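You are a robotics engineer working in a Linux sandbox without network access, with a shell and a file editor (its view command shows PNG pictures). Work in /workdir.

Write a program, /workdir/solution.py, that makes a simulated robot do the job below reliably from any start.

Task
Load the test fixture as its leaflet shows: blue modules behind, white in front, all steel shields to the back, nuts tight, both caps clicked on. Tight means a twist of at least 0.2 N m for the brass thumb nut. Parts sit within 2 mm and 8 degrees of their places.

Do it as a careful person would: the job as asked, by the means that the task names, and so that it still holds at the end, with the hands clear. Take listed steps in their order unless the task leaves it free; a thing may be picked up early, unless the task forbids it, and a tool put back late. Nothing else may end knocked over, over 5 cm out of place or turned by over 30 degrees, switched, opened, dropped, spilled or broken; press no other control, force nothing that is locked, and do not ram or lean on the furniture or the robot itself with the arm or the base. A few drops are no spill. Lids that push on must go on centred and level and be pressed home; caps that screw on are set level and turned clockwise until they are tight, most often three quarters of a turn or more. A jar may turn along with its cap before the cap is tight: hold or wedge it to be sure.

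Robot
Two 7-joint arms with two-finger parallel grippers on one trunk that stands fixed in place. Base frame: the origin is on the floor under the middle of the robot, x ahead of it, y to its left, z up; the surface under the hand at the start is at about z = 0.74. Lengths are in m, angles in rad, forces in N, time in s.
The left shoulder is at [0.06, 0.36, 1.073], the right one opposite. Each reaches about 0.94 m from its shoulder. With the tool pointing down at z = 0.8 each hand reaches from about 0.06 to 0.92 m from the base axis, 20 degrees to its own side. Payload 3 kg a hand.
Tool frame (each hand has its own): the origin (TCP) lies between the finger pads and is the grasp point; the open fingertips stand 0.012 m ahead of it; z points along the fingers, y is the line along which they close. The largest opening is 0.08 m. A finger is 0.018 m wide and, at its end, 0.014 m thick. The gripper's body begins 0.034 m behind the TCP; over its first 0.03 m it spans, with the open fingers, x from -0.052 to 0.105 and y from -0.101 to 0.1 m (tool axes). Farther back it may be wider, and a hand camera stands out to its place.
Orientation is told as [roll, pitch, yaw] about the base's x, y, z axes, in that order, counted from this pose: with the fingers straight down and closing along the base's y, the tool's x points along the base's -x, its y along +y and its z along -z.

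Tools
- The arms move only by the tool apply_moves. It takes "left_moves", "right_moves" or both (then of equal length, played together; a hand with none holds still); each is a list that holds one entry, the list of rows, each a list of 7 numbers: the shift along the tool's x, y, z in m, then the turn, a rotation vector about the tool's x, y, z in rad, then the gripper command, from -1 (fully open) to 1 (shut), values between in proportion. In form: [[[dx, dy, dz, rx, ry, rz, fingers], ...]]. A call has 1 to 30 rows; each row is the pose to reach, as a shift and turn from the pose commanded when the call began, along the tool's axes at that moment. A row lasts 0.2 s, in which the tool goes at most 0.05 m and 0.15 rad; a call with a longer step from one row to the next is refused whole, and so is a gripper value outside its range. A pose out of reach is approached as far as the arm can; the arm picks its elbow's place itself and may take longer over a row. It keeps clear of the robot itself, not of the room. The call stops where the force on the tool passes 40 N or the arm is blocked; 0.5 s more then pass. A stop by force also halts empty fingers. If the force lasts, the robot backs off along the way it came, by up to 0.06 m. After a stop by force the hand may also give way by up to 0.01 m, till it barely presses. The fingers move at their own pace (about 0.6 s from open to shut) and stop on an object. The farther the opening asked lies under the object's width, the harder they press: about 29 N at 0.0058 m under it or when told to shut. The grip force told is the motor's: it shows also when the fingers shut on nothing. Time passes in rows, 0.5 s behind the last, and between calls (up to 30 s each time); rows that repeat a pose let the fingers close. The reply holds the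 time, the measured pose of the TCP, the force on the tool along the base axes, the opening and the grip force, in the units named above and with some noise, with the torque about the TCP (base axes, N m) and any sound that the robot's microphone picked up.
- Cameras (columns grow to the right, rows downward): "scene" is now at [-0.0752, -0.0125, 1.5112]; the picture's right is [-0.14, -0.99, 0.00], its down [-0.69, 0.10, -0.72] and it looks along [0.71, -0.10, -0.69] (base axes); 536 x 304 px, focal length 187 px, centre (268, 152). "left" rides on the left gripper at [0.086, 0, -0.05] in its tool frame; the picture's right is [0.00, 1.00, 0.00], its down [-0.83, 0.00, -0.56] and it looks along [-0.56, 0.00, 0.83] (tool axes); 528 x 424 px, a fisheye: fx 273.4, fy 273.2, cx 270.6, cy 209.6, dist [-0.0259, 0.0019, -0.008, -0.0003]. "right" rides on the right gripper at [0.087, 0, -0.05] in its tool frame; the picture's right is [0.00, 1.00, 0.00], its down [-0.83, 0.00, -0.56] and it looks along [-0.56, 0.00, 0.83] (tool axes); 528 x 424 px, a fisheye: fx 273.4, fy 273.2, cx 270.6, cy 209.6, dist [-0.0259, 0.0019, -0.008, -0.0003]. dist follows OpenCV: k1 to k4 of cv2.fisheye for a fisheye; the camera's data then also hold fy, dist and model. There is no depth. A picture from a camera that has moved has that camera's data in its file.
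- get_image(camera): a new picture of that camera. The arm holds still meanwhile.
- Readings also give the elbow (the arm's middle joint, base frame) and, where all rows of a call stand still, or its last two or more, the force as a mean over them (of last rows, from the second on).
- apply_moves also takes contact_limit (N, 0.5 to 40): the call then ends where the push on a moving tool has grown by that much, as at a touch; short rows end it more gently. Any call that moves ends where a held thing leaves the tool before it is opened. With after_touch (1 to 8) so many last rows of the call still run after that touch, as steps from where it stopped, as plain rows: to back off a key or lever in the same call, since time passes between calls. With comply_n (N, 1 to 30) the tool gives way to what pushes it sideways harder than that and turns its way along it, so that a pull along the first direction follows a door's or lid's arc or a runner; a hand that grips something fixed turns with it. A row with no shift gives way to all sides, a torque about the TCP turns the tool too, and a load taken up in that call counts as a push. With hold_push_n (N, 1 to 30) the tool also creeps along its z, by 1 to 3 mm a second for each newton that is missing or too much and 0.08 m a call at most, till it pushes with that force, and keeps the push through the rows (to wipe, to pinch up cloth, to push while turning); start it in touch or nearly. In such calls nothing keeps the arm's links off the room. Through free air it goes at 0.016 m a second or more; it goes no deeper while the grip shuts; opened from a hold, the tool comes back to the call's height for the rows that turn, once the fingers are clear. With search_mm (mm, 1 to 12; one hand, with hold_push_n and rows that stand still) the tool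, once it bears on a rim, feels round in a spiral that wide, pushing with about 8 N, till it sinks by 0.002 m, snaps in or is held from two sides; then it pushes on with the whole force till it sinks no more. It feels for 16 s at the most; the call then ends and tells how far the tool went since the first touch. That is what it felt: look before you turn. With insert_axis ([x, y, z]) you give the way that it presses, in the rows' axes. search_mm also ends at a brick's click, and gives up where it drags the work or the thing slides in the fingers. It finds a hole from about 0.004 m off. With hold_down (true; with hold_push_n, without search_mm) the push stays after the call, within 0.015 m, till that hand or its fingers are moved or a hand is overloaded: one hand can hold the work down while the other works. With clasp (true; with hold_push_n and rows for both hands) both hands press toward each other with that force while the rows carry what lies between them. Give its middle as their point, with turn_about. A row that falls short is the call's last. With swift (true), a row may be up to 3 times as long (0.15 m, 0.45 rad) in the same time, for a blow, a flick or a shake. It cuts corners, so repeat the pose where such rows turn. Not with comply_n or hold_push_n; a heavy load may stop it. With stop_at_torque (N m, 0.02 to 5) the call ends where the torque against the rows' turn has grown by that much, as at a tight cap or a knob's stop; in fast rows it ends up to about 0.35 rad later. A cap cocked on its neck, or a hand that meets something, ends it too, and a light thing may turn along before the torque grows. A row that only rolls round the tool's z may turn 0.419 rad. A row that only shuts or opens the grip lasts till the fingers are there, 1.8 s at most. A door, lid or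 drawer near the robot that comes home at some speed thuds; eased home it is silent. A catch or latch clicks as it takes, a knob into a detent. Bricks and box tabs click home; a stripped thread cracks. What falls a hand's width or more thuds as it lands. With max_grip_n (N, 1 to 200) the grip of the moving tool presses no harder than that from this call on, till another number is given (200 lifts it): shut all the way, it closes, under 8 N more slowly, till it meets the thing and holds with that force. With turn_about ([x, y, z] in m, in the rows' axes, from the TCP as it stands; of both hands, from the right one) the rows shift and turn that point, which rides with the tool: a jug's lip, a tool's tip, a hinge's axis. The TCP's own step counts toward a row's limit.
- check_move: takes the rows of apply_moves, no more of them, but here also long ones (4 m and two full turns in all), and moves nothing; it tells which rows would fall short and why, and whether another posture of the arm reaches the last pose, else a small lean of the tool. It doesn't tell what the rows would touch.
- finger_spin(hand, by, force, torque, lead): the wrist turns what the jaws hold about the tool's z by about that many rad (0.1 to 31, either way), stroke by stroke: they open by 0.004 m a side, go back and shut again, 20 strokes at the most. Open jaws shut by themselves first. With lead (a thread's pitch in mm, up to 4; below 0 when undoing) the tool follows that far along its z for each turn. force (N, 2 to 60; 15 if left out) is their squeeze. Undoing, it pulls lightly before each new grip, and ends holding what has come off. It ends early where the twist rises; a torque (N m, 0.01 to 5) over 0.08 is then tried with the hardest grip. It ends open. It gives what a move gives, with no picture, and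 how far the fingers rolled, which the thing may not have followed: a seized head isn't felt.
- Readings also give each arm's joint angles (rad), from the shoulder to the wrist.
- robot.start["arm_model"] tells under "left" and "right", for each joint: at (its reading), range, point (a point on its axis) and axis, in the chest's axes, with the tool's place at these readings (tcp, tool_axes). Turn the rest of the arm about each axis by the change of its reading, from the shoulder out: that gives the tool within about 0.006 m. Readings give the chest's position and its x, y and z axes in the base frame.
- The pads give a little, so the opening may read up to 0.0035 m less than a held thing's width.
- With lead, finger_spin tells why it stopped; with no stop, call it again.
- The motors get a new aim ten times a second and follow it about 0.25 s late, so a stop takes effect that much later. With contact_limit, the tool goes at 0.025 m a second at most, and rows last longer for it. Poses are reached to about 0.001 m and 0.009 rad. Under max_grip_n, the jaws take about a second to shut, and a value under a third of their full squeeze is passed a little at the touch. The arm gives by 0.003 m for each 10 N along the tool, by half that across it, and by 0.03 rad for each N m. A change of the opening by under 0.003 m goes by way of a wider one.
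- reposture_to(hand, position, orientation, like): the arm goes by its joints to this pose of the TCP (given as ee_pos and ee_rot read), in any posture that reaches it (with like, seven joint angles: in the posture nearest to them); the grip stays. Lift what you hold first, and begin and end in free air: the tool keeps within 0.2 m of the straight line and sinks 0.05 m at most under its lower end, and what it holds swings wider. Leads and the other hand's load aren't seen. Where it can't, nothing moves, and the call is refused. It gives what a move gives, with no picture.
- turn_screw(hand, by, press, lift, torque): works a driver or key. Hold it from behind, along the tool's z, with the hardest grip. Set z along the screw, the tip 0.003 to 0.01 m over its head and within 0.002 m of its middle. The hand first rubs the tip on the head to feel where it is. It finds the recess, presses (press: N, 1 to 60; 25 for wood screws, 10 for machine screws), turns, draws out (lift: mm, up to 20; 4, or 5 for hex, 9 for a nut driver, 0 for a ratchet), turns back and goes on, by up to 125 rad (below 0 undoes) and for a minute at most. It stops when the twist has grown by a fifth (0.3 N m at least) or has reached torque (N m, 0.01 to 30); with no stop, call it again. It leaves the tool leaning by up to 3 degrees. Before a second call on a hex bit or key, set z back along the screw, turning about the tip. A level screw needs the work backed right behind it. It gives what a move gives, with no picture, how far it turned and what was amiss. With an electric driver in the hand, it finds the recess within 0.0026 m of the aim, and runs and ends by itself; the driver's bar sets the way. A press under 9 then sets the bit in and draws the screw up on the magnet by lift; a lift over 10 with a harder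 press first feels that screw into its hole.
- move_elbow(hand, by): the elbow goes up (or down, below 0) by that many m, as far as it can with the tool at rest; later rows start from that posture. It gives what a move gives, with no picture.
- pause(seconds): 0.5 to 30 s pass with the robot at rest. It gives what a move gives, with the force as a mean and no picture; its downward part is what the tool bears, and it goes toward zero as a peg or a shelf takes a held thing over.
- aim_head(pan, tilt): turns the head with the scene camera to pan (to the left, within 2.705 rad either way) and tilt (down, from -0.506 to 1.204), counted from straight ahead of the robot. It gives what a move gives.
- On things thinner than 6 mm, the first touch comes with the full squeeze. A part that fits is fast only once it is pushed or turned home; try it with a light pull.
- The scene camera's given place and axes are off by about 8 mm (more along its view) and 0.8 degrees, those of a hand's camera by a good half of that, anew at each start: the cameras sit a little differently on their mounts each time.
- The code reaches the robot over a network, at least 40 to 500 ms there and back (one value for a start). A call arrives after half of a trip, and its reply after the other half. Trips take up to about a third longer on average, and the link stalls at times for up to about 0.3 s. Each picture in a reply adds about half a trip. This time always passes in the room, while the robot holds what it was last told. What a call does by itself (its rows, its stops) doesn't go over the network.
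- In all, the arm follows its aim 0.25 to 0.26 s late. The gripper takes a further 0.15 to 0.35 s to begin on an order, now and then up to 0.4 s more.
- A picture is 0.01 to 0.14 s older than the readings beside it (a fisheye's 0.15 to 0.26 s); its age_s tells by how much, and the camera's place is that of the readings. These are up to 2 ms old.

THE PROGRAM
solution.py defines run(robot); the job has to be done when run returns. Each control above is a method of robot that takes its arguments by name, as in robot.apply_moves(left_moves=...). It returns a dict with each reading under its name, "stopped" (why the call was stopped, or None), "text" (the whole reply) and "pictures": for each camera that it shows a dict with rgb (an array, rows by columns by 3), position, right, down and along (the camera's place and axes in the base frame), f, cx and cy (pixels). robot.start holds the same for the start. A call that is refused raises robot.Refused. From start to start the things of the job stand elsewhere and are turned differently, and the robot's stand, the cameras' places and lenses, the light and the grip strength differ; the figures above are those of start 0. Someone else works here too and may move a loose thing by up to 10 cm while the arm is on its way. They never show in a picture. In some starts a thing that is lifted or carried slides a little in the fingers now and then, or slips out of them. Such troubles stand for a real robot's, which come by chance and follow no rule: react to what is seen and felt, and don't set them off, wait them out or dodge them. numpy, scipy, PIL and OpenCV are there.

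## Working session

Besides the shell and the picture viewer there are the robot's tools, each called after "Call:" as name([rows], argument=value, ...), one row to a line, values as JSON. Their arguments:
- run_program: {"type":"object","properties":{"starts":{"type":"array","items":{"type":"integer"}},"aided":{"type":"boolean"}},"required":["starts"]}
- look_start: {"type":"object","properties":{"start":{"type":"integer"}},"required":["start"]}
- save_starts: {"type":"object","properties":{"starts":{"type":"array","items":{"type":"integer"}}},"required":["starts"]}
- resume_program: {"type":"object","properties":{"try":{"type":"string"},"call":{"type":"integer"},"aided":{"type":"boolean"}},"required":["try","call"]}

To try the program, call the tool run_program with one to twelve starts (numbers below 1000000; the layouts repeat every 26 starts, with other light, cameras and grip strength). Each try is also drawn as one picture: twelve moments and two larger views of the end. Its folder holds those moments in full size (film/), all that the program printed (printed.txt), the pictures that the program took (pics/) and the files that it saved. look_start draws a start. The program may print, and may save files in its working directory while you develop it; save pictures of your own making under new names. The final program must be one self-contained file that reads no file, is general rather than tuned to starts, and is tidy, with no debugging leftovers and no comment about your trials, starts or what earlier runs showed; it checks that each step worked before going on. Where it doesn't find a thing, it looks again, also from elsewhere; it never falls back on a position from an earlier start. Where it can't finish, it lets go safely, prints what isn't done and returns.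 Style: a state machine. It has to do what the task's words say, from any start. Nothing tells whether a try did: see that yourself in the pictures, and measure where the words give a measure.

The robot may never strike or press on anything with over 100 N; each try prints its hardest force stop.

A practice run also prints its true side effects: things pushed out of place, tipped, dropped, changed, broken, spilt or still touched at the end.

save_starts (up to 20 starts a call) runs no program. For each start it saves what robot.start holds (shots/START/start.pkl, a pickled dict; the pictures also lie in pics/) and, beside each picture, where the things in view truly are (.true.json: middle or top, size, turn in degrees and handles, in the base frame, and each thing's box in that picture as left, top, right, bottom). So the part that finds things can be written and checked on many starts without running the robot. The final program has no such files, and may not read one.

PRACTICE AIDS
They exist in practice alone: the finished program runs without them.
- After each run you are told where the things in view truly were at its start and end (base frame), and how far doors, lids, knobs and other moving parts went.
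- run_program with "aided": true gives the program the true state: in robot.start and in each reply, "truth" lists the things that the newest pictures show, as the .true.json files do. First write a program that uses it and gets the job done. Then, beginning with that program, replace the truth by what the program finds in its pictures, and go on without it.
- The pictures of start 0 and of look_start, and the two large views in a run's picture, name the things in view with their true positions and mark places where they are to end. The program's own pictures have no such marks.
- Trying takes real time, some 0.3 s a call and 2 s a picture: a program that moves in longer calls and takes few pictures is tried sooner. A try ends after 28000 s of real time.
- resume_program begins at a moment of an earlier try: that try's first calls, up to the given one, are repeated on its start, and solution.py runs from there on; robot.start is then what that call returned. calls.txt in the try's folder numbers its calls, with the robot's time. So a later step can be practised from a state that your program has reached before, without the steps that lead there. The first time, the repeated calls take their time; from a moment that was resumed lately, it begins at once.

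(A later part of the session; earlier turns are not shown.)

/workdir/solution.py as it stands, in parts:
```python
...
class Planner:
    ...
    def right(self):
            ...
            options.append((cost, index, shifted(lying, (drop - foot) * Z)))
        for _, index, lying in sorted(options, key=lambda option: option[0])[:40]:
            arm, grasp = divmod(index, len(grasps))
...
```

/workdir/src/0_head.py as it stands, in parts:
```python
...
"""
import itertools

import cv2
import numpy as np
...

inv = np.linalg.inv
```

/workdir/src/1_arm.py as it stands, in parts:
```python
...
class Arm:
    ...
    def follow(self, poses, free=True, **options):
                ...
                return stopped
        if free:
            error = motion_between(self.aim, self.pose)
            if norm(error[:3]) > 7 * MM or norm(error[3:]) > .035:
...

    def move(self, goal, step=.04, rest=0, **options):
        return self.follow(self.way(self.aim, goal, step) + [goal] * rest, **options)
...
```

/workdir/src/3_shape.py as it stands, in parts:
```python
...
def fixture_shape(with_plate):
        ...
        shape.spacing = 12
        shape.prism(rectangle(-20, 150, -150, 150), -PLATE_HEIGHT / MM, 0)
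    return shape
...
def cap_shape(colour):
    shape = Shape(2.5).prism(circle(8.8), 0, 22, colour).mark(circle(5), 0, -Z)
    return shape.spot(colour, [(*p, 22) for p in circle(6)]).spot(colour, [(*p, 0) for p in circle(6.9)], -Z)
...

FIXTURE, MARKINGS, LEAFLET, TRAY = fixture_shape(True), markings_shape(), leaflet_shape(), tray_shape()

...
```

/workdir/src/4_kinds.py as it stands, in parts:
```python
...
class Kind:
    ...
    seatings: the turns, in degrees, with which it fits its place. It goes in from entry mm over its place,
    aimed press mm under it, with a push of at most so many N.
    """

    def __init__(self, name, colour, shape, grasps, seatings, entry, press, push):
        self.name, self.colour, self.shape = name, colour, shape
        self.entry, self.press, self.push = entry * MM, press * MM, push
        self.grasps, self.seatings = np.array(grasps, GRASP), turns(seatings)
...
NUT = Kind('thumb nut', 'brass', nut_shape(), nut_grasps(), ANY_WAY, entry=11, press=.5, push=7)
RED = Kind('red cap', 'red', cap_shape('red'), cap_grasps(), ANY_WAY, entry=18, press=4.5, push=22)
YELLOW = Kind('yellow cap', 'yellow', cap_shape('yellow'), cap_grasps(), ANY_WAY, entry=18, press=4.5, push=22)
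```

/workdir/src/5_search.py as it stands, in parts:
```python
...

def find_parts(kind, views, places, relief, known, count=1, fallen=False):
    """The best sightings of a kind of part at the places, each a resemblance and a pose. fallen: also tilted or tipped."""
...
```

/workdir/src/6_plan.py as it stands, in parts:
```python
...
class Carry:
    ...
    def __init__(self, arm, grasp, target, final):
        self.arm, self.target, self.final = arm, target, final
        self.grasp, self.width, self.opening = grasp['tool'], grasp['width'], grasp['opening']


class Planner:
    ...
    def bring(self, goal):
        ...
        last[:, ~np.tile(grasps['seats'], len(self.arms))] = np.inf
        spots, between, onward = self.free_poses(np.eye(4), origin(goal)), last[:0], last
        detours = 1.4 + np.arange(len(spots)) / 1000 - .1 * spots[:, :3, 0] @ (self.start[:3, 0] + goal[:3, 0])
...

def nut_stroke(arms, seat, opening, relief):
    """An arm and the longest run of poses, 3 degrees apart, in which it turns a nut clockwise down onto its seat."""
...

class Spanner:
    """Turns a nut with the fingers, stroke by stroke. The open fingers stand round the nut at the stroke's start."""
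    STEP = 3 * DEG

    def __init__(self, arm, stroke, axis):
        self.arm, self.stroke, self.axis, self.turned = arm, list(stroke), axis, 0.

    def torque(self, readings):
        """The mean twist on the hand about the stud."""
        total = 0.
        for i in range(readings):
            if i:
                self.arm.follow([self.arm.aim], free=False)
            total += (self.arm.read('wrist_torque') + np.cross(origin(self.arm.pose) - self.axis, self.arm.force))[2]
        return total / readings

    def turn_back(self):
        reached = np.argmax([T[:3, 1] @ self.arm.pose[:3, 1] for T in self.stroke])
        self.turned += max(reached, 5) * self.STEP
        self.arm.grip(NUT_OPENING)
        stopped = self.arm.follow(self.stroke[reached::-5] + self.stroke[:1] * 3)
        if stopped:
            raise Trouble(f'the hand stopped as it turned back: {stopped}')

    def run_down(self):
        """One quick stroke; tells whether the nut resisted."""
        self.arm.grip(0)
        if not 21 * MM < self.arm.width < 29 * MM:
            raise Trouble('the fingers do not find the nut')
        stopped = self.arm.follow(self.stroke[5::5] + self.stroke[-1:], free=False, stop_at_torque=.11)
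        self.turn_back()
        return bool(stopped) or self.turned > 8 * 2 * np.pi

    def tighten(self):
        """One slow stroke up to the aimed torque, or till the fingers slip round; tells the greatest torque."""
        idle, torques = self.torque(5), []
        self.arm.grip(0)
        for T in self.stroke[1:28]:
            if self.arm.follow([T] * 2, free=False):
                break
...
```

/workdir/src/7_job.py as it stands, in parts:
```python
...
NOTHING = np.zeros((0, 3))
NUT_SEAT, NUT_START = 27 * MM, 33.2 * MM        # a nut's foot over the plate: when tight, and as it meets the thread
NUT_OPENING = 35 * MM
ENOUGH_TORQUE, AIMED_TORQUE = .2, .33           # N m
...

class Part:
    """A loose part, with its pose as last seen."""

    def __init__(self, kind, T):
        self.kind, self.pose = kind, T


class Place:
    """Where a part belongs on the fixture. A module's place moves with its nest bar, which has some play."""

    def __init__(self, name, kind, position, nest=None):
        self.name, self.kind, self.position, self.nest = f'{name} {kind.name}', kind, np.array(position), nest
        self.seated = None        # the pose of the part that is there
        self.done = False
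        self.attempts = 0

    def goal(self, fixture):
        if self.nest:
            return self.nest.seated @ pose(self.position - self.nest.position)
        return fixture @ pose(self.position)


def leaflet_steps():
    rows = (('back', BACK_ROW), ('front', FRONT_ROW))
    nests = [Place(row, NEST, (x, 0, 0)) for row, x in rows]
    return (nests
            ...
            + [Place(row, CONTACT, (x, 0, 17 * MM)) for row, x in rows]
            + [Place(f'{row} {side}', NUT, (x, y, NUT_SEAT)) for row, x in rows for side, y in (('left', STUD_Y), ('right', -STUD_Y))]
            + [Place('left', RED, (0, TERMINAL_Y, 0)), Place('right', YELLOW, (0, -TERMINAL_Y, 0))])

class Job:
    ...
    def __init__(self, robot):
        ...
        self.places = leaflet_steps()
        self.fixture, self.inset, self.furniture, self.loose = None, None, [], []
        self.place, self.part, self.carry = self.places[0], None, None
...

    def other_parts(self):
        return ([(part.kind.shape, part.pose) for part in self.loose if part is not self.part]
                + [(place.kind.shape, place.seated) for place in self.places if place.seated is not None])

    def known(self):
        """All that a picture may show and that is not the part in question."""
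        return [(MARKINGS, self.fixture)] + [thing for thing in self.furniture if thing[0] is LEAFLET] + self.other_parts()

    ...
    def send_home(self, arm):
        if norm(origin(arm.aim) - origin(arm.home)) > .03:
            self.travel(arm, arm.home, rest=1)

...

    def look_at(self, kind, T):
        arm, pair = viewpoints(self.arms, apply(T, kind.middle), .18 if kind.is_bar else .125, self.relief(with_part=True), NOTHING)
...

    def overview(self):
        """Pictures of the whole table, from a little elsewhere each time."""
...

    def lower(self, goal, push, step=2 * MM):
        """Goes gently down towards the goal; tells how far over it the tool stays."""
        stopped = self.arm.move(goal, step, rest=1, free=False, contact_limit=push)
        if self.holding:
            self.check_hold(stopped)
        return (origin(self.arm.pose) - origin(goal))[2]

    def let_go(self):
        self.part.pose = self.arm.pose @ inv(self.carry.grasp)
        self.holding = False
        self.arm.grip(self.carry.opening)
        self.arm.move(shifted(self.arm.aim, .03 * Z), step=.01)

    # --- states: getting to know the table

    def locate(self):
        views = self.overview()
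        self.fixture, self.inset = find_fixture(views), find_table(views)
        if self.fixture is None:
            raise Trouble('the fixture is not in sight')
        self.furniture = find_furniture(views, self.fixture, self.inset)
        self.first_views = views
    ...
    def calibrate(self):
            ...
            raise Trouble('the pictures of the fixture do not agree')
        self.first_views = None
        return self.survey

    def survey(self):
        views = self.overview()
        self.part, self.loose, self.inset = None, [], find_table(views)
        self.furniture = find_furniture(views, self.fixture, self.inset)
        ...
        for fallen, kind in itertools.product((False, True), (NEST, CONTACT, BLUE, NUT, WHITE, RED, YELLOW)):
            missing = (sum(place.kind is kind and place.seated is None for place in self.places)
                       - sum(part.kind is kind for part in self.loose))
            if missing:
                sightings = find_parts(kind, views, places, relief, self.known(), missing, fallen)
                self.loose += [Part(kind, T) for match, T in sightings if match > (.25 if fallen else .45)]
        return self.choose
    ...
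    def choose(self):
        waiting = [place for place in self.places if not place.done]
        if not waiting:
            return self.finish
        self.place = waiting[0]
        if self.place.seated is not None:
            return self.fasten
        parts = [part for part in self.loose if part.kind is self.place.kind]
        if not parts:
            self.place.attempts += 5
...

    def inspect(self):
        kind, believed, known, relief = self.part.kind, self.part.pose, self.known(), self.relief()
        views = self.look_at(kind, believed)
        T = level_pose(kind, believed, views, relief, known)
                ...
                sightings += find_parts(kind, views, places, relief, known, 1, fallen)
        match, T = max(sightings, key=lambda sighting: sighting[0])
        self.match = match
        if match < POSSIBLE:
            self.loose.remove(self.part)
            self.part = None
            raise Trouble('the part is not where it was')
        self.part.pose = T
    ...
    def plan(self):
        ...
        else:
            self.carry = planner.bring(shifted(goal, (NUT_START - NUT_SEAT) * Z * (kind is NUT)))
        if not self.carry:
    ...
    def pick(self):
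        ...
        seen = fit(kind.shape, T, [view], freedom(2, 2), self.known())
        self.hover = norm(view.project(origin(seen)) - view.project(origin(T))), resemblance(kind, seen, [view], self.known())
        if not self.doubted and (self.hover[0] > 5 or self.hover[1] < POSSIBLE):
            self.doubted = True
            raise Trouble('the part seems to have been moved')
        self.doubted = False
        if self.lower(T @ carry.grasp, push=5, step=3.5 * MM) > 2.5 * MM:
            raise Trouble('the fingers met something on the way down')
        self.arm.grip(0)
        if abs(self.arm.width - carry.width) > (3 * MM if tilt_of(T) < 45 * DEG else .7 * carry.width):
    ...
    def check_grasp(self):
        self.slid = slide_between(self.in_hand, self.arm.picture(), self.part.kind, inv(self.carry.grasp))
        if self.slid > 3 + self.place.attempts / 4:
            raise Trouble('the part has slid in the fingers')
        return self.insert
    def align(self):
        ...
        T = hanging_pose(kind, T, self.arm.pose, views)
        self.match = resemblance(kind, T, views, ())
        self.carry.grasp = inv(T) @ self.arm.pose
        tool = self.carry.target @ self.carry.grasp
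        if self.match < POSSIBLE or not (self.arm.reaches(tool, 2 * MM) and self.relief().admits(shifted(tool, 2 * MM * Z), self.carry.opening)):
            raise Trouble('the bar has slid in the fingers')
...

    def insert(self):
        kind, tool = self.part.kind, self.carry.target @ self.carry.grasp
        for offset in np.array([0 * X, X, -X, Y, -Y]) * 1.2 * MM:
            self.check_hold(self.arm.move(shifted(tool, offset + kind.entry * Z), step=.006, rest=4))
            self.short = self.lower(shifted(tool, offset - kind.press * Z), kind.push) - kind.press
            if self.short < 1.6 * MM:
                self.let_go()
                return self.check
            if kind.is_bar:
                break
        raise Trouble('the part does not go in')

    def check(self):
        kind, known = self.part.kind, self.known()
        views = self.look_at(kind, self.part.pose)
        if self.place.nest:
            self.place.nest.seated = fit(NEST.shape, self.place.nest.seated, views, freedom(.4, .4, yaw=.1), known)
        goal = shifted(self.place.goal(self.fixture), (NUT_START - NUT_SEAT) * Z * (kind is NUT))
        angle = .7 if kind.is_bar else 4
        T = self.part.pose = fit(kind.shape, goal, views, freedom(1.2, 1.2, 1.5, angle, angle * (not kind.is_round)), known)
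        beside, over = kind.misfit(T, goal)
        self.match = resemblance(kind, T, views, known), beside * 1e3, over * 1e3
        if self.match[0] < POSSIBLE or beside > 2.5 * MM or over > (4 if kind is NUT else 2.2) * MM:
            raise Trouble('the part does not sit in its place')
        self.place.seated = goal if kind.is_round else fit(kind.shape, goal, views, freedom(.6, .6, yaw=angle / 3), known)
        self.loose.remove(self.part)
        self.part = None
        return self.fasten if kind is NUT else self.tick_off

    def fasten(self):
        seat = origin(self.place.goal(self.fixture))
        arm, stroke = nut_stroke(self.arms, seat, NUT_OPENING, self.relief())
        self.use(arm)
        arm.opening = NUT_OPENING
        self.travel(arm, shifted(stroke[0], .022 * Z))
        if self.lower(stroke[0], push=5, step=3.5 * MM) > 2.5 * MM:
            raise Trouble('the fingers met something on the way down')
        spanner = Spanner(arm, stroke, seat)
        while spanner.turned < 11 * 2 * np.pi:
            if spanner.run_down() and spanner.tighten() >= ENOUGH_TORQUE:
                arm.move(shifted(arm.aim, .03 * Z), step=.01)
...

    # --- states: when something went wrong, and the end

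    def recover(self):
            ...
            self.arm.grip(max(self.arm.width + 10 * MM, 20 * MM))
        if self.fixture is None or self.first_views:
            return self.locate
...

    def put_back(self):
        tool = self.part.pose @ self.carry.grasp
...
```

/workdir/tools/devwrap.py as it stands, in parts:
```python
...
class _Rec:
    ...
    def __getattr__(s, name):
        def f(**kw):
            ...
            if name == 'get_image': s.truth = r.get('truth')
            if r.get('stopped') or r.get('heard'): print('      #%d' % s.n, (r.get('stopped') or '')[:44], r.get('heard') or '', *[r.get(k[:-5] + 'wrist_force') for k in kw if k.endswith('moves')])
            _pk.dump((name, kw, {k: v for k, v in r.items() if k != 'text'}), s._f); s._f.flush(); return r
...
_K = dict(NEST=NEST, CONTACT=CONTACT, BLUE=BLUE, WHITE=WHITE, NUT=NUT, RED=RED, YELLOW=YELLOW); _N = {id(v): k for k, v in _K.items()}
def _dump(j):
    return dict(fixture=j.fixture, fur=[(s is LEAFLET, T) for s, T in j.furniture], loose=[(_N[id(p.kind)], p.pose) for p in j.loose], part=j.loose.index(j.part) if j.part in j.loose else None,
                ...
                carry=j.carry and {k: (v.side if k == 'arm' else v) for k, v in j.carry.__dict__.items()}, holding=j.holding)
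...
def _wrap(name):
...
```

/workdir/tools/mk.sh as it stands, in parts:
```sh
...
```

```bash
cd /workdir; cp -r src /tmp/src_025; cp tools/devwrap.py /tmp/devwrap_025.py; python3 - <<'E'
import re
def sub(p,a,b):
    s=open(p).read(); assert s.count(a)==1,(p,a,s.count(a)); open(p,'w').write(s.replace(a,b))
def between(p,a,b,new):
    s=open(p).read(); i=s.index(a); j=s.index(b,i) if b else len(s); open(p,'w').write(s[:i]+new+s[j:])
open('tools/ed.py','w').write('''def sub(p,a,b):
    p=[f for f in __import__('glob').glob('/workdir/src/%s*'%p)][0] if len(p)<3 else p
    s=open(p).read(); assert s.count(a)==1,(p,a,s.count(a)); open(p,'w').write(s.replace(a,b))
def between(p,a,b,new):
    p=[f for f in __import__('glob').glob('/workdir/src/%s*'%p)][0] if len(p)<3 else p
    s=open(p).read(); i=s.index(a); j=s.index(b,i) if b else len(s); open(p,'w').write(s[:i]+new+s[j:])
''')
exec(open('tools/ed.py').read())
sub('3',"circle(8.8), 0, 22, colour","circle(9), 0, 22.2, colour")
sub('3',"shape.prism(rectangle(-20, 150, -150, 150), -PLATE_HEIGHT / MM, 0)","shape.prism(rectangle(-20, 150, -150, 150), -PLATE_HEIGHT / MM, 0)")
sub('3',"FIXTURE, MARKINGS, LEAFLET, TRAY = fixture_shape(True), markings_shape(), leaflet_shape(), tray_shape()",
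"""FIXTURE = fixture_shape(True).box((-23, -153, -PLATE_HEIGHT / MM), (153, 153, 0))      # with a margin for the fingers
MARKINGS, LEAFLET, TRAY = markings_shape(), leaflet_shape(), tray_shape()""")
s=open('src/4_kinds.py').read().replace("entry=18, press=4.5, push=22","entry=17, press=5.5, push=22"); open('src/4_kinds.py','w').write(s)

between('1',"        if free:\n","    def move(",'''        return self.take_bearings() if free else None

    def reckon(self, goal, stopped):
        """Keeps track of the commanded pose and its covariance. A stop may reset the command of either hand."""
        lever = np.eye(6)
        lever[:3, 3:] = np.cross(origin(goal) - origin(self.aim), np.eye(3))
        self.aim, self.doubt = goal, lever @ self.doubt @ lever.T + .003 * self.SCATTER
        if stopped and "row's line" in stopped:
            self.aim = shifted(goal, origin(self.pose) - origin(goal))
            self.doubt[:3, :3] += np.eye(3) * MM ** 2
        elif stopped:
            self.aim, self.doubt = self.pose, self.SCATTER
        self.stops = self.link.stops

    def take_bearings(self):
        """Corrects the reckoned command by the pose reached in free air; tells if that is far off."""
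        error, spread = motion_between(self.aim, self.pose), self.doubt + self.SCATTER
        if error @ inv(spread) @ error > 10 ** 2:
            self.aim, self.doubt = self.pose, 4 * self.SCATTER
            return 'it fell short'
        gain = self.doubt @ inv(spread)
        self.aim, self.doubt = nudged(self.aim, gain @ error), self.doubt - gain @ self.doubt
        return None

''')

sub('5',"def find_parts(",'''def seated_pose(kind, goal, views, blockers):
    """How a part lies at its place, with its resemblance: raised or tilted only if the pictures clearly say so."""
    tilt = .7 if kind.is_bar else 4
    yaw = 0 if kind.is_round else tilt
    level = fit(kind.shape, goal, views, freedom(.6, .6, yaw=yaw / 3), blockers)
    free = fit(kind.shape, goal, views, freedom(1.2, 1.2, 1.5, tilt, yaw), blockers)
    matches = [resemblance(kind, T, views, blockers) for T in (level, free)]
    return max(matches), free if matches[1] > matches[0] + .05 else level


def find_parts(''')

sub('6',"""        spots, between,""","""        if self.kind.is_bar:      # the other hand's camera has to get at the bar's free end
            sides = (origin(ends[:, None] @ grasps['tool']) - origin(goal))[..., 1]
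            last[np.hstack([arm.sign * sides < 0 for arm in self.arms])] = np.inf
        spots, between,""")
sub('6',"def nut_stroke(arms, seat, opening, relief):","def nut_stroke(arms, seat, relief):")
between('6',"class Spanner:",None,'''class Spanner:
    """Turns a nut with the fingers, stroke by stroke. The open fingers stand round the nut at the stroke's start."""
    OPENING = 36 * MM
    SNUG, TIGHT = .11, .21      # N m

    def __init__(self, arm, stroke):
        self.arm, self.stroke, self.turns = arm, list(stroke), 0.

    def turn(self, poses, torque, **options):
        """One stroke and back; tells whether the twist reached the torque."""
        self.arm.grip(0)
        if not 21 * MM < self.arm.width < 29 * MM:
            raise Trouble('the fingers do not find the nut')
        stopped = self.arm.follow(poses, free=False, stop_at_torque=torque, **options)
        reached = np.argmax([T[:3, 1] @ self.arm.pose[:3, 1] for T in self.stroke])
        self.turns += max(reached, 15) * 3 / 360
        self.arm.grip(self.OPENING)
        hindered = self.arm.follow(self.stroke[reached::-5] + self.stroke[:1] * 3)
        if hindered:
            raise Trouble(f'the hand stopped as it turned back: {hindered}')
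        return bool(stopped) and 'torque' in stopped

    def run_down(self):
        return self.turn(self.stroke[5::5] + self.stroke[-1:], self.SNUG)

    def wrench(self, torque):
        """A short, brisk stroke: in that the fingers bear more twist before they slip round the nut."""
        return self.turn(self.stroke[8:33:8], torque, swift=True)

    def tighten(self):
        """Runs the nut down, tightens it and adds a margin; tells whether the twist was felt to be enough."""
        while self.turns < 10:
            if (self.run_down() or self.turns > 7.5) and self.wrench(self.TIGHT):
                for _ in range(6):
                    if self.wrench(2 * self.TIGHT):
                        break
                return True
        return False
''')

between('7',"NUT_OPENING = 35","SURE,","")
between('7',"class Part:","def leaflet_steps",'''class Part:
    """A part, with its pose as last seen."""

    def __init__(self, kind, T):
        self.kind, self.pose = kind, T


class Place:
    """Where a part belongs on the fixture. A module's place moves with its nest bar, which has some play."""

    def __init__(self, name, kind, position, nest=None):
        self.name, self.kind, self.position, self.nest = f'{name} {kind.name}', kind, np.array(position), nest
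        self.part = None
        self.fast = not kind.is_round      # nuts and caps have yet to be made fast
        self.fastenings = 0
        self.done = False
        self.attempts = 0

    def goal(self, fixture):
        if self.nest:
            return self.nest.part.pose @ pose(self.position - self.nest.position)
        return fixture @ pose(self.position)


''')
sub('7',"""            + [Place('left', RED, (0, TERMINAL_Y, 0)), Place('right', YELLOW, (0, -TERMINAL_Y, 0))])""",
"""            + [Place('left', RED, (0, TERMINAL_Y, CAP_SEAT)), Place('right', YELLOW, (0, -TERMINAL_Y, CAP_SEAT))])""")
sub('7',"NUT_SEAT, NUT_START = 27 * MM, 33.2 * MM        # a nut's foot over the plate: when tight, and as it meets the thread",
"""CAP_SEAT, NUT_SEAT = 1.3 * MM, 27 * MM          # over the plate
NUT_TRAVEL = 6 * MM                             # from the top of the thread down to the seat""")
between('7',"        self.fixture, self.inset, self.furniture, self.loose","    def run(",'''        self.fixture, self.inset, self.furniture, self.parts = None, None, [], []
        self.first_views, self.calibrated, self.reviewed = [], False, False
        self.place, self.part, self.carry = self.places[0], None, None
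        self.holding, self.in_hand, self.doubted = False, None, False

''')
between('7',"    def other_parts(self):","    def known(",'''    def other_parts(self):
        return [(part.kind.shape, part.pose) for part in self.parts if part is not self.part]

    def seated_parts(self):
        return [place.part for place in self.places if place.part]

''')
sub('7',"self.travel(arm, arm.home, rest=1)","self.travel(arm, arm.home, rest=2)")
between('7',"    def look_at(","    def overview(",'''    def look_at_part(self, avoid=NOTHING):
        kind = self.part.kind
        target, distance = apply(self.part.pose, kind.middle), .18 if kind.is_bar else .125
        arm, pair = viewpoints(self.arms, target, distance, self.relief(with_part=True), avoid)
        self.use(arm)
        return [self.picture_from(arm, T) for T in pair]

''')
between('7',"    def lower(","    def let_go(",'''    def lower(self, goal, push, step=2 * MM):
        """Goes straight down towards the goal, gently; tells how far over it the tool stays."""
        over = shifted(goal, (origin(self.arm.aim) - origin(goal)) * Z)
        stopped = self.arm.follow([over] + self.arm.way(over, goal, step) + [goal], free=False, contact_limit=push)
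        if self.holding:
            self.check_hold(stopped)
        return (origin(self.arm.pose) - origin(goal))[2]

    def reach_round(self, goal):
        if self.lower(goal, push=5, step=3.5 * MM) > 2.5 * MM:
            raise Trouble('the fingers met something on the way down')

    def withdraw(self):
        self.arm.move(shifted(self.arm.aim, .03 * Z), step=.01, free=False)

    def heard_click(self):
        """Whether the last sound of a cap was that of going on."""
        sounds = [sound for sound in self.link.sounds if any(word in sound for word in ('snap', 'click', 'pop'))]
        return bool(sounds) and 'pop' not in sounds[-1]

''')
sub('7',"""        self.arm.grip(self.carry.opening)
        self.arm.move(shifted(self.arm.aim, .03 * Z), step=.01)""","""        self.arm.grip(self.carry.opening)
        self.withdraw()""")
sub('7',"        self.first_views = None\n","        self.calibrated = True\n")
sub('7',"self.part, self.loose, self.inset = None, [], find_table(views)","self.part, self.parts, self.inset = None, self.seated_parts(), find_table(views)")
between('7',"            missing = (sum","            if missing:","            missing = sum(place.kind is kind for place in self.places) - sum(part.kind is kind for part in self.parts)\n")
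sub('7',"self.loose += [Part","self.parts += [Part")
between('7',"        if self.place.seated is not None:\n            return self.fasten","        if not parts:",'''        if self.place.kind is CONTACT and not self.reviewed:
            return self.review
        self.part = self.place.part
        if self.part:
            return self.check
        parts = [part for part in self.parts if part.kind is self.place.kind and part not in self.seated_parts()]
''')
sub('7',"    def inspect(self):",'''    def review(self):
        """Has all modules checked once more before the contact bars cover them."""
        self.reviewed = True
        for place in self.places:
            place.done &= not place.nest
        return self.choose

    def inspect(self):''')
sub('7',"views = self.look_at(kind, believed)","views = self.look_at_part()")
sub('7',"        self.match = match\n","")
sub('7',"            self.loose.remove(self.part)\n            self.part = None\n            raise","            self.parts.remove(self.part)\n            self.part = None\n            raise")
sub('7',"planner.bring(shifted(goal, (NUT_START - NUT_SEAT) * Z * (kind is NUT)))","planner.bring(shifted(goal, NUT_TRAVEL * Z * (kind is NUT)))")
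between('7',"        self.hover = norm","            self.doubted = True",'''        pixels_off = norm(view.project(origin(seen)) - view.project(origin(T)))
        if not self.doubted and (pixels_off > 5 or resemblance(kind, seen, [view], self.known()) < POSSIBLE):
''')
sub('7',"""        if self.lower(T @ carry.grasp, push=5, step=3.5 * MM) > 2.5 * MM:
            raise Trouble('the fingers met something on the way down')
""","        self.reach_round(T @ carry.grasp)\n")
between('7',"        self.slid =","            raise Trouble('the part has slid",'''        slid = slide_between(self.in_hand, self.arm.picture(), self.part.kind, inv(self.carry.grasp))
        if slid > 3.5 + self.place.attempts / 4:
''')
sub('7',"self.match = resemblance(kind, T, views, ())","match = resemblance(kind, T, views, ())")
sub('7',"if self.match < POSSIBLE or not (","if match < POSSIBLE or not (")
between('7',"    def insert(self):","    # --- states: when something",'''    def insert(self):
        """Lowers the part into its place. Where it catches, the next try goes where it has not been yet."""
        kind, tool = self.part.kind, self.carry.target @ self.carry.grasp
        offsets = grid(np.linspace(-2, 2, 11), np.linspace(-2, 2, 11), [0]).reshape(-1, 3) * MM
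        promise = np.exp(-(norm(offsets) / (1.6 * MM)) ** 2)
        self.link.sounds.clear()
        for _ in range(1 if kind.is_bar else 6):
            aim = shifted(tool, offsets[promise.argmax()])
            self.check_hold(self.arm.move(shifted(aim, kind.entry * Z), step=.006, rest=4))
            short = self.lower(shifted(aim, -kind.press * Z), kind.push) - kind.press
            if kind.slack < short < kind.entry / 2:
                short = self.lower(shifted(aim, -kind.press * Z), 1.5 * kind.push) - kind.press
            if short < kind.slack:
                self.let_go()
                self.place.part, self.part.pose = self.part, self.carry.target
                self.place.fast = self.heard_click() if kind in (RED, YELLOW) else kind is not NUT
                return self.check
            promise *= 1 - .9 * np.exp(-(norm((offsets + origin(tool) - origin(self.arm.pose))[:, :2]) / MM) ** 2)
        self.carry.misses += 1
        if kind.is_bar and self.carry.misses < 3:
            return self.transport
        raise Trouble('the part does not go in')

    def check(self):
        """Looks whether the part sits in its place; if it seems not to, also from elsewhere."""
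        place, kind, views = self.place, self.part.kind, []
        for _ in range(2):
            views += self.look_at_part(avoid=np.array([view.eye for view in views]).reshape(-1, 3))
            if place.nest:
                nest = place.nest.part
                nest.pose = fit(NEST.shape, nest.pose, views, freedom(.4, .4, yaw=.1), self.known())
            goal = place.goal(self.fixture)
            match, T = max((seated_pose(kind, shifted(goal, rise * Z), views, self.known())
                            for rise in ((0, NUT_TRAVEL / 2, NUT_TRAVEL) if kind.is_round else (0,))), key=first)
            beside, over = kind.misfit(T, goal)
            if match > POSSIBLE and beside < 2.8 * MM and over < (11 * MM if kind.is_round else 2.2 * MM):
                self.part.pose = T
                place.fast &= over < 2.5 * MM
                return self.tick_off if place.fast or place.fastenings == 2 else self.fasten
        place.part = None
        raise Trouble('the part does not sit in its place')

    def fasten(self):
        self.place.fast = self.tighten_nut() if self.part.kind is NUT else self.press_cap()
        self.place.fastenings += 1
        self.withdraw()
        return self.check

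    def tighten_nut(self):
        arm, stroke = nut_stroke(self.arms, origin(self.place.goal(self.fixture)), self.relief())
        self.use(arm)
        arm.opening = Spanner.OPENING
        self.travel(arm, shifted(stroke[0], .022 * Z))
        self.reach_round(stroke[0])
        return Spanner(arm, stroke).tighten()

    def press_cap(self):
        """Presses the cap home with the tips of the shut fingers."""
        kind = self.part.kind
        tool = tool_pose(apply(self.place.goal(self.fixture), (kind.bounds[1, 2] + FINGERS[:, 2].max()) * Z))
        self.arm.opening = 0
        self.travel(self.arm, shifted(tool, .025 * Z))
        self.lower(shifted(tool, -kind.press * Z), kind.push)
        return self.heard_click()

    def tick_off(self):
        self.place.done = True
        return self.choose

''')
between('7',"        if self.fixture is None or self.first_views:","    def put_back",'''        if not self.calibrated:
            return self.locate
        if not self.part:
            return self.survey
        return self.check if self.place.part else self.inspect

''')
sub('7',"for place in self.places if not place.done]\n        print","for place in self.places if not (place.done and place.fast)]\n        print")
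sub('0',"inv = np.linalg.inv","inv = np.linalg.inv\nfirst = operator.itemgetter(0)")
sub('0',"import itertools\n","import itertools\nimport operator\n")
sub('4',"def __init__(self, name, colour, shape, grasps, seatings, entry, press, push):","def __init__(self, name, colour, shape, grasps, seatings, entry, press, push, slack=1.6):")
sub('4',"self.entry, self.press, self.push = entry * MM, press * MM, push","self.entry, self.press, self.push, self.slack = entry * MM, press * MM, push, slack * MM")
sub('4',"with a push of at most so many N.","with a push of at most so many N, and may be let go within slack mm of it.")
s=open('src/4_kinds.py').read().replace("press=5.5, push=22","press=5.5, push=22, slack=6"); open('src/4_kinds.py','w').write(s)
E
grep -n "\bfirst\b" src/*.py | grep -v '"""' | cut -c1-140
```

```text
src/0_head.py:128:first = operator.itemgetter(0)
src/1_arm.py:102:        for first in range(1, len(steps), 30):
src/1_arm.py:103:            batch = steps[first:first + 30]
src/3_shape.py:23:    def edge(self, a, b, first, second, sharp=True):
src/3_shape.py:25:        new = [((a + (b - a) * (i + .5) / count) * MM, unit(b - a), first, second) for i in range(count)]
src/3_shape.py:162:        first, second = dot(sight, shape.edges[:, 2]) > 0, dot(sight, shape.edges[:, 3]) > 0
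src/3_shape.py:163:        edges = shape.edges[(first ^ second) | (first & shape.sharp)]
src/6_plan.py:19:        self.whim = whim        # gives random extra costs, so that a second attempt differs from the first
src/6_plan.py:46:        first = self.costs(self.start @ grasps['tool'], grasps)
src/6_plan.py:47:        first += self.whim(len(first))
src/6_plan.py:55:        while (first + onward).min() > 3.5 + len(between) / 150 and len(between) < min(len(spots), 600):
src/6_plan.py:60:        if not np.isfinite(first + onward).any():
src/6_plan.py:62:        target, arm, grasp = np.unravel_index((first + onward).argmin(), (len(onward), len(self.arms), len(grasps)))
src/6_plan.py:75:        first = self.costs(self.start @ grasps['tool'], grasps)
src/6_plan.py:77:        for index, pitch, roll in itertools.product(np.flatnonzero(np.isfinite(first)), range(-45, 31, 15),
src/6_plan.py:83:            cost = first[index] + self.whim(None) + tilt_of(lying) / (10 * DEG) + drop / .025
src/7_job.py:52:        self.arms = [Arm(self.link, 'left'), Arm(self.link, 'right')]      # the first is at work, the other waits
src/7_job.py:364:                            for rise in ((0, NUT_TRAVEL / 2, NUT_TRAVEL) if kind.is_round else (0,))), key=first)
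```

```bash
cd /workdir; sed -i 's/^first = operator.itemgetter(0)/first_item = operator.itemgetter(0)/' src/0_head.py; sed -i 's/key=first)/key=first_item)/; s/key=lambda sighting: sighting\[0\]/key=first_item/; s/key=lambda option: option\[0\]/key=first_item/' src/*.py; python3 - <<'E'
exec(open('tools/ed.py').read())
p='/workdir/tools/devwrap.py'
between(p,"def _dump(j):","def _true(",'''def _dump(j):
    ix = lambda p: j.parts.index(p) if p in j.parts else None
    return dict(fixture=j.fixture, fur=[(s is LEAFLET, T) for s, T in j.furniture], parts=[(_N[id(p.kind)], p.pose) for p in j.parts], part=ix(j.part), flags=dict(reviewed=j.reviewed, calibrated=j.calibrated, holding=j.holding),
                places=[{k: (ix(v) if k == 'part' else v) for k, v in p.__dict__.items() if k not in ('kind', 'nest')} for p in j.places], place=j.places.index(j.place), arms=[(a.side, a.mount, a.balance, a.opening, a.aim) for a in j.arms],
                carry=j.carry and {k: (v.side if k == 'arm' else v) for k, v in j.carry.__dict__.items()})
def _load(j, d, inset):
    j.fixture = d['fixture']; j.furniture = [(LEAFLET if l else TRAY, T) for l, T in d['fur']]; j.parts = [Part(_K[k], T) for k, T in d['parts']]; get = lambda i: None if i is None else j.parts[i]; j.part = get(d['part'])
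    for p, q in zip(j.places, d['places']): p.__dict__.update(q); p.part = get(p.part)
    j.place = j.places[d['place']]; A = {a.side: a for a in j.arms}; j.arms = [A[a[0]] for a in d['arms']]; j.inset = inset; j.__dict__.update(d['flags'])
    for a, q in zip(j.arms, d['arms']): a.mount, a.balance, a.opening, a.aim = q[1:]
    if d['carry']: j.carry = Carry.__new__(Carry); j.carry.__dict__.update(d['carry']); j.carry.arm = A[j.carry.arm]
''')
between(p,"        n = REC.n; _pk.dump","            if name in ('inspect', 'check') and part",'''        n = REC.n; _pk.dump((n, name, _dump(j)), _SF); _SF.flush(); part = j.part; t = _time.process_time(); fr = []
        def tr(frame, ev, arg): fr.append(frame); _sys.settrace(None)
        try:
            _sys.settrace(tr); return f(j)
        finally:
            L = fr[0].f_locals
            o = ['%s=%.2f' % (k, L[k] * m) for k, m in (('match', 1), ('pixels_off', 1), ('slid', 1), ('short', 1e3), ('beside', 1e3), ('over', 1e3)) if k in L and np.ndim(L[k]) == 0 and name != 'survey']
            if name in ('insert', 'check') and L.get('_'): o.append('TRIES %d' % (L['_'] + 1))
            if name == 'tick_off': print(j.place.name, 'done')
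            if name == 'fasten': o.append(str(j.place.fast))
''')
sub(p,"for p in j.loose)","for p in j.parts if p not in j.seated_parts())")
sub(p,"recover review'","recover review tick_off'")
between(p,"    _t = Spanner.tighten","    REC = _Rec",'''    _t, _u = Spanner.tighten, Spanner.turn
    def turn(s, poses, torque, **kw):
        r = _u(s, poses, torque, **kw); t = [t for t in REC.last.get('truth') or [] if 'nut' in t['name'] and norm(np.array(t['centre']) - origin(s.stroke[0])) < .02]
        s.log.append('%s%s%s' % ({.11: 'r', .21: 'w'}.get(torque, 'W'), '!' * r, '%.0f' % t[0]['yaw'] if t else '')); return r
    def tighten(s):
        s.log = []
        try: return _t(s)
        finally: print('    tighten', s.arm.side, len(s.stroke) * 3, 'turns %.1f' % s.turns, *[x for x in s.log if x[0] != 'r' or '!' in x])
    Spanner.tighten, Spanner.turn = tighten, turn
''')
sub(p,"            if r.get('stopped') or r.get('heard'):","            if (r.get('stopped') and 'torque g' not in r['stopped']) or r.get('heard'):")
p='/workdir/tools/s.py'
sub(p,"w=l.split(); tt.append('%s/%d'%(w[4],max([0]+[int(x) for x in w[5:]])))","w=l.split(); tt.append(w[4]+':'+re.sub('[-0-9]','',''.join(w[5:])))")
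sub(p,"'touch',sum('force on' in l for l in L))","'touch',sum('force on' in l for l in L),'retries',sum('TRIES' in l for l in L))")
E
cat > /tmp/retight.py <<'E'

_fin = Job.finish
def _finish(j):
    if all(p.done for p in j.places) and REC.truth:
        for p in j.places:
            if p.kind is NUT and 'front right' in p.name:
                j.place, j.part = p, p.part
                try: j.fasten()
                except Trouble as t: print(t)
    _fin(j)
Job.finish = _finish
E
sed -i "s/(('left', STUD_Y), ('right', -STUD_Y))/(('right', -STUD_Y), ('left', STUD_Y))/" src/7_job.py
sh tools/mk.sh; cat /tmp/retight.py >> solution.py; python3 -m pyflakes solution.py 2>&1 | head; sed -n '/def choose/,/def review/p' src/7_job.py; grep -n "NUT_START\|NUT_OPENING\|\.loose\|\.seated\b" src/*.py
```

```text
python3.13: No module named pyflakes
    def choose(self):
        waiting = [place for place in self.places if not place.done]
        if not waiting:
            return self.finish
        self.place = waiting[0]
        if self.place.kind is CONTACT and not self.reviewed:
            return self.review
        self.part = self.place.part
        if self.part:
            return self.check
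        parts = [part for part in self.parts if part.kind is self.place.kind and part not in self.seated_parts()]
        if not parts:
            self.place.attempts += 5
            raise Trouble('the part is not in sight')
        self.part = min(parts, key=lambda part: norm(origin(part.pose) - origin(self.fixture)) - 10 * origin(part.pose)[2])
        return self.inspect

    def review(self):
```

```bash
cd /workdir; grep -n "class Carry" -A6 src/6_plan.py | tail -3; python3 - <<'E'
exec(open('tools/ed.py').read())
sub('6',"grasp['tool'], grasp['width'], grasp['opening']\n","grasp['tool'], grasp['width'], grasp['opening']\n        self.misses = 0\n")
E
cat > tools/mock.py <<'E'
# ideal robot, blind: exercises the control flow
import pickle,glob,os,sys,random
src=open('/workdir/solution.py').read(); exec(compile(src,'solution.py','exec'))
f=open('/workdir/runs/025_start2/replies.pkl','rb'); R=[pickle.load(f) for _ in range(4)]; PIC=[r for n,k,r in R if n=='get_image'][0]['pictures']; PIC=list(PIC.values())[0]
f=open('/workdir/runs/025_start2/states.pkl','rb'); S=[pickle.load(f) for _ in range(4)][-1][2]; INSET=np.load('/workdir/runs/025_start2/inset.npy').astype(float)
P=float(sys.argv[1]) if sys.argv[1:] else 0
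class Robot:
    class Refused(Exception): pass
    def __init__(s): s.start=dict(R[0][2]); s.r=dict(s.start); s.r.pop('pictures'); s.T={k:Arm(Link(s),k).pose for k in('left','right')}
    def get_image(s,camera): return {'pictures':{camera:PIC},'truth':[{'name':'x','centre':[0,0,0]}]}
    def apply_moves(s,**kw):
        k='left' if 'left_moves' in kw else 'right'; rows=np.array(kw[k+'_moves'][0]); d=np.diff(np.r_[np.zeros((1,7)),rows],axis=0); assert norm(d[:,:3]).max()<.05
        T=s.T[k]=s.T[k]@pose(rows[-1,:3],rows[-1,3:6]); r=s.r=dict(s.r); r[k+'_ee_pos']=origin(T); r[k+'_ee_rot']=Rotation.from_matrix(T[:3,:3]@np.diag([-1,1,-1])).as_euler('xyz')
        r['time_s']+=len(rows)*.2+.8; r[k+'_width']=(1-rows[-1,6])*.04 if rows[-1,6]<1 else J.carry.width; r['stopped']=None; r['heard']=None
        if 'stop_at_torque' in kw and random.random()<.4: r['stopped']='the torque grew'
        if 'contact_limit' in kw and random.random()<P: r['stopped']="row's line"; s.T[k]=shifted(T,.004*Z); r[k+'_ee_pos']=origin(s.T[k])
        if J.holding and random.random()<P/10: r['stopped']='left the tool'
        return r
def locate(j):
    global J; J=j
    j.fixture=S['fixture']; j.furniture=[(LEAFLET if l else TRAY,T) for l,T in S['fur']]; j.parts=[Part(_K[k],T) for k,T in S['loose']]; j.inset=INSET; j.calibrated=True; return j.choose
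Job.locate=locate
fit=lambda shape,T,*a,**k:T
resemblance=lambda *a: .9 if random.random()>P else .3
slide_between=lambda *a:0.
find_parts=lambda kind,*a:[(.7,J.part.pose)]
_pk=type('p',(),{'dump':staticmethod(lambda *a:0)})
os.makedirs('/tmp/mock',exist_ok=True); os.chdir('/tmp/mock'); run(Robot())
E
time python3 tools/mock.py; tail -12 /tmp/mock/log.txt | cut -c1-170; grep -c pick /tmp/mock/log.txt; python3 tools/mock.py .25;  grep -v "^  " /tmp/mock/log.txt | cut -d: -f2- | grep -v done$ | sort | uniq -c | cut -c1-170
```

```text
9-        self.arm, self.target, self.final = arm, target, final
10-        self.grasp, self.width, self.opening = grasp['tool'], grasp['width'], grasp['opening']
11-
  #850-854 t1854 c0 insert short=-5.50
  #854-858 t1860 c0 check match=0.90 beside=0.00 over=0.00 at [ 732.5 -105.7  766.3] yaw 0.0 tilt 0.0
  #858-861 t1870 c0 fasten False
  #861-865 t1876 c0 check match=0.90 beside=0.00 over=0.00 at [ 732.5 -105.7  766.3] yaw 0.0 tilt 0.0
  #865-868 t1884 c0 fasten False
  #868-872 t1890 c0 check match=0.90 beside=0.00 over=0.00 at [ 732.5 -105.7  766.3] yaw 0.0 tilt 0.0
right yellow cap done
    tighten right 282 turns 0.0
  #872-876 t1904 c0 fasten True
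the fingers do not find the nut
Not done: left red cap, right yellow cap.
cpu 41 calls 879
30
      1  left red cap, right yellow cap.
     15  the fingers met something on the way down
     13  the part seems to have been moved
      3  the part slipped out of the fingers
      1 cpu 67 calls 1145
      1 the fingers met something on the way down
real	0m41.030s
user	0m40.528s
sys	0m0.668s
```

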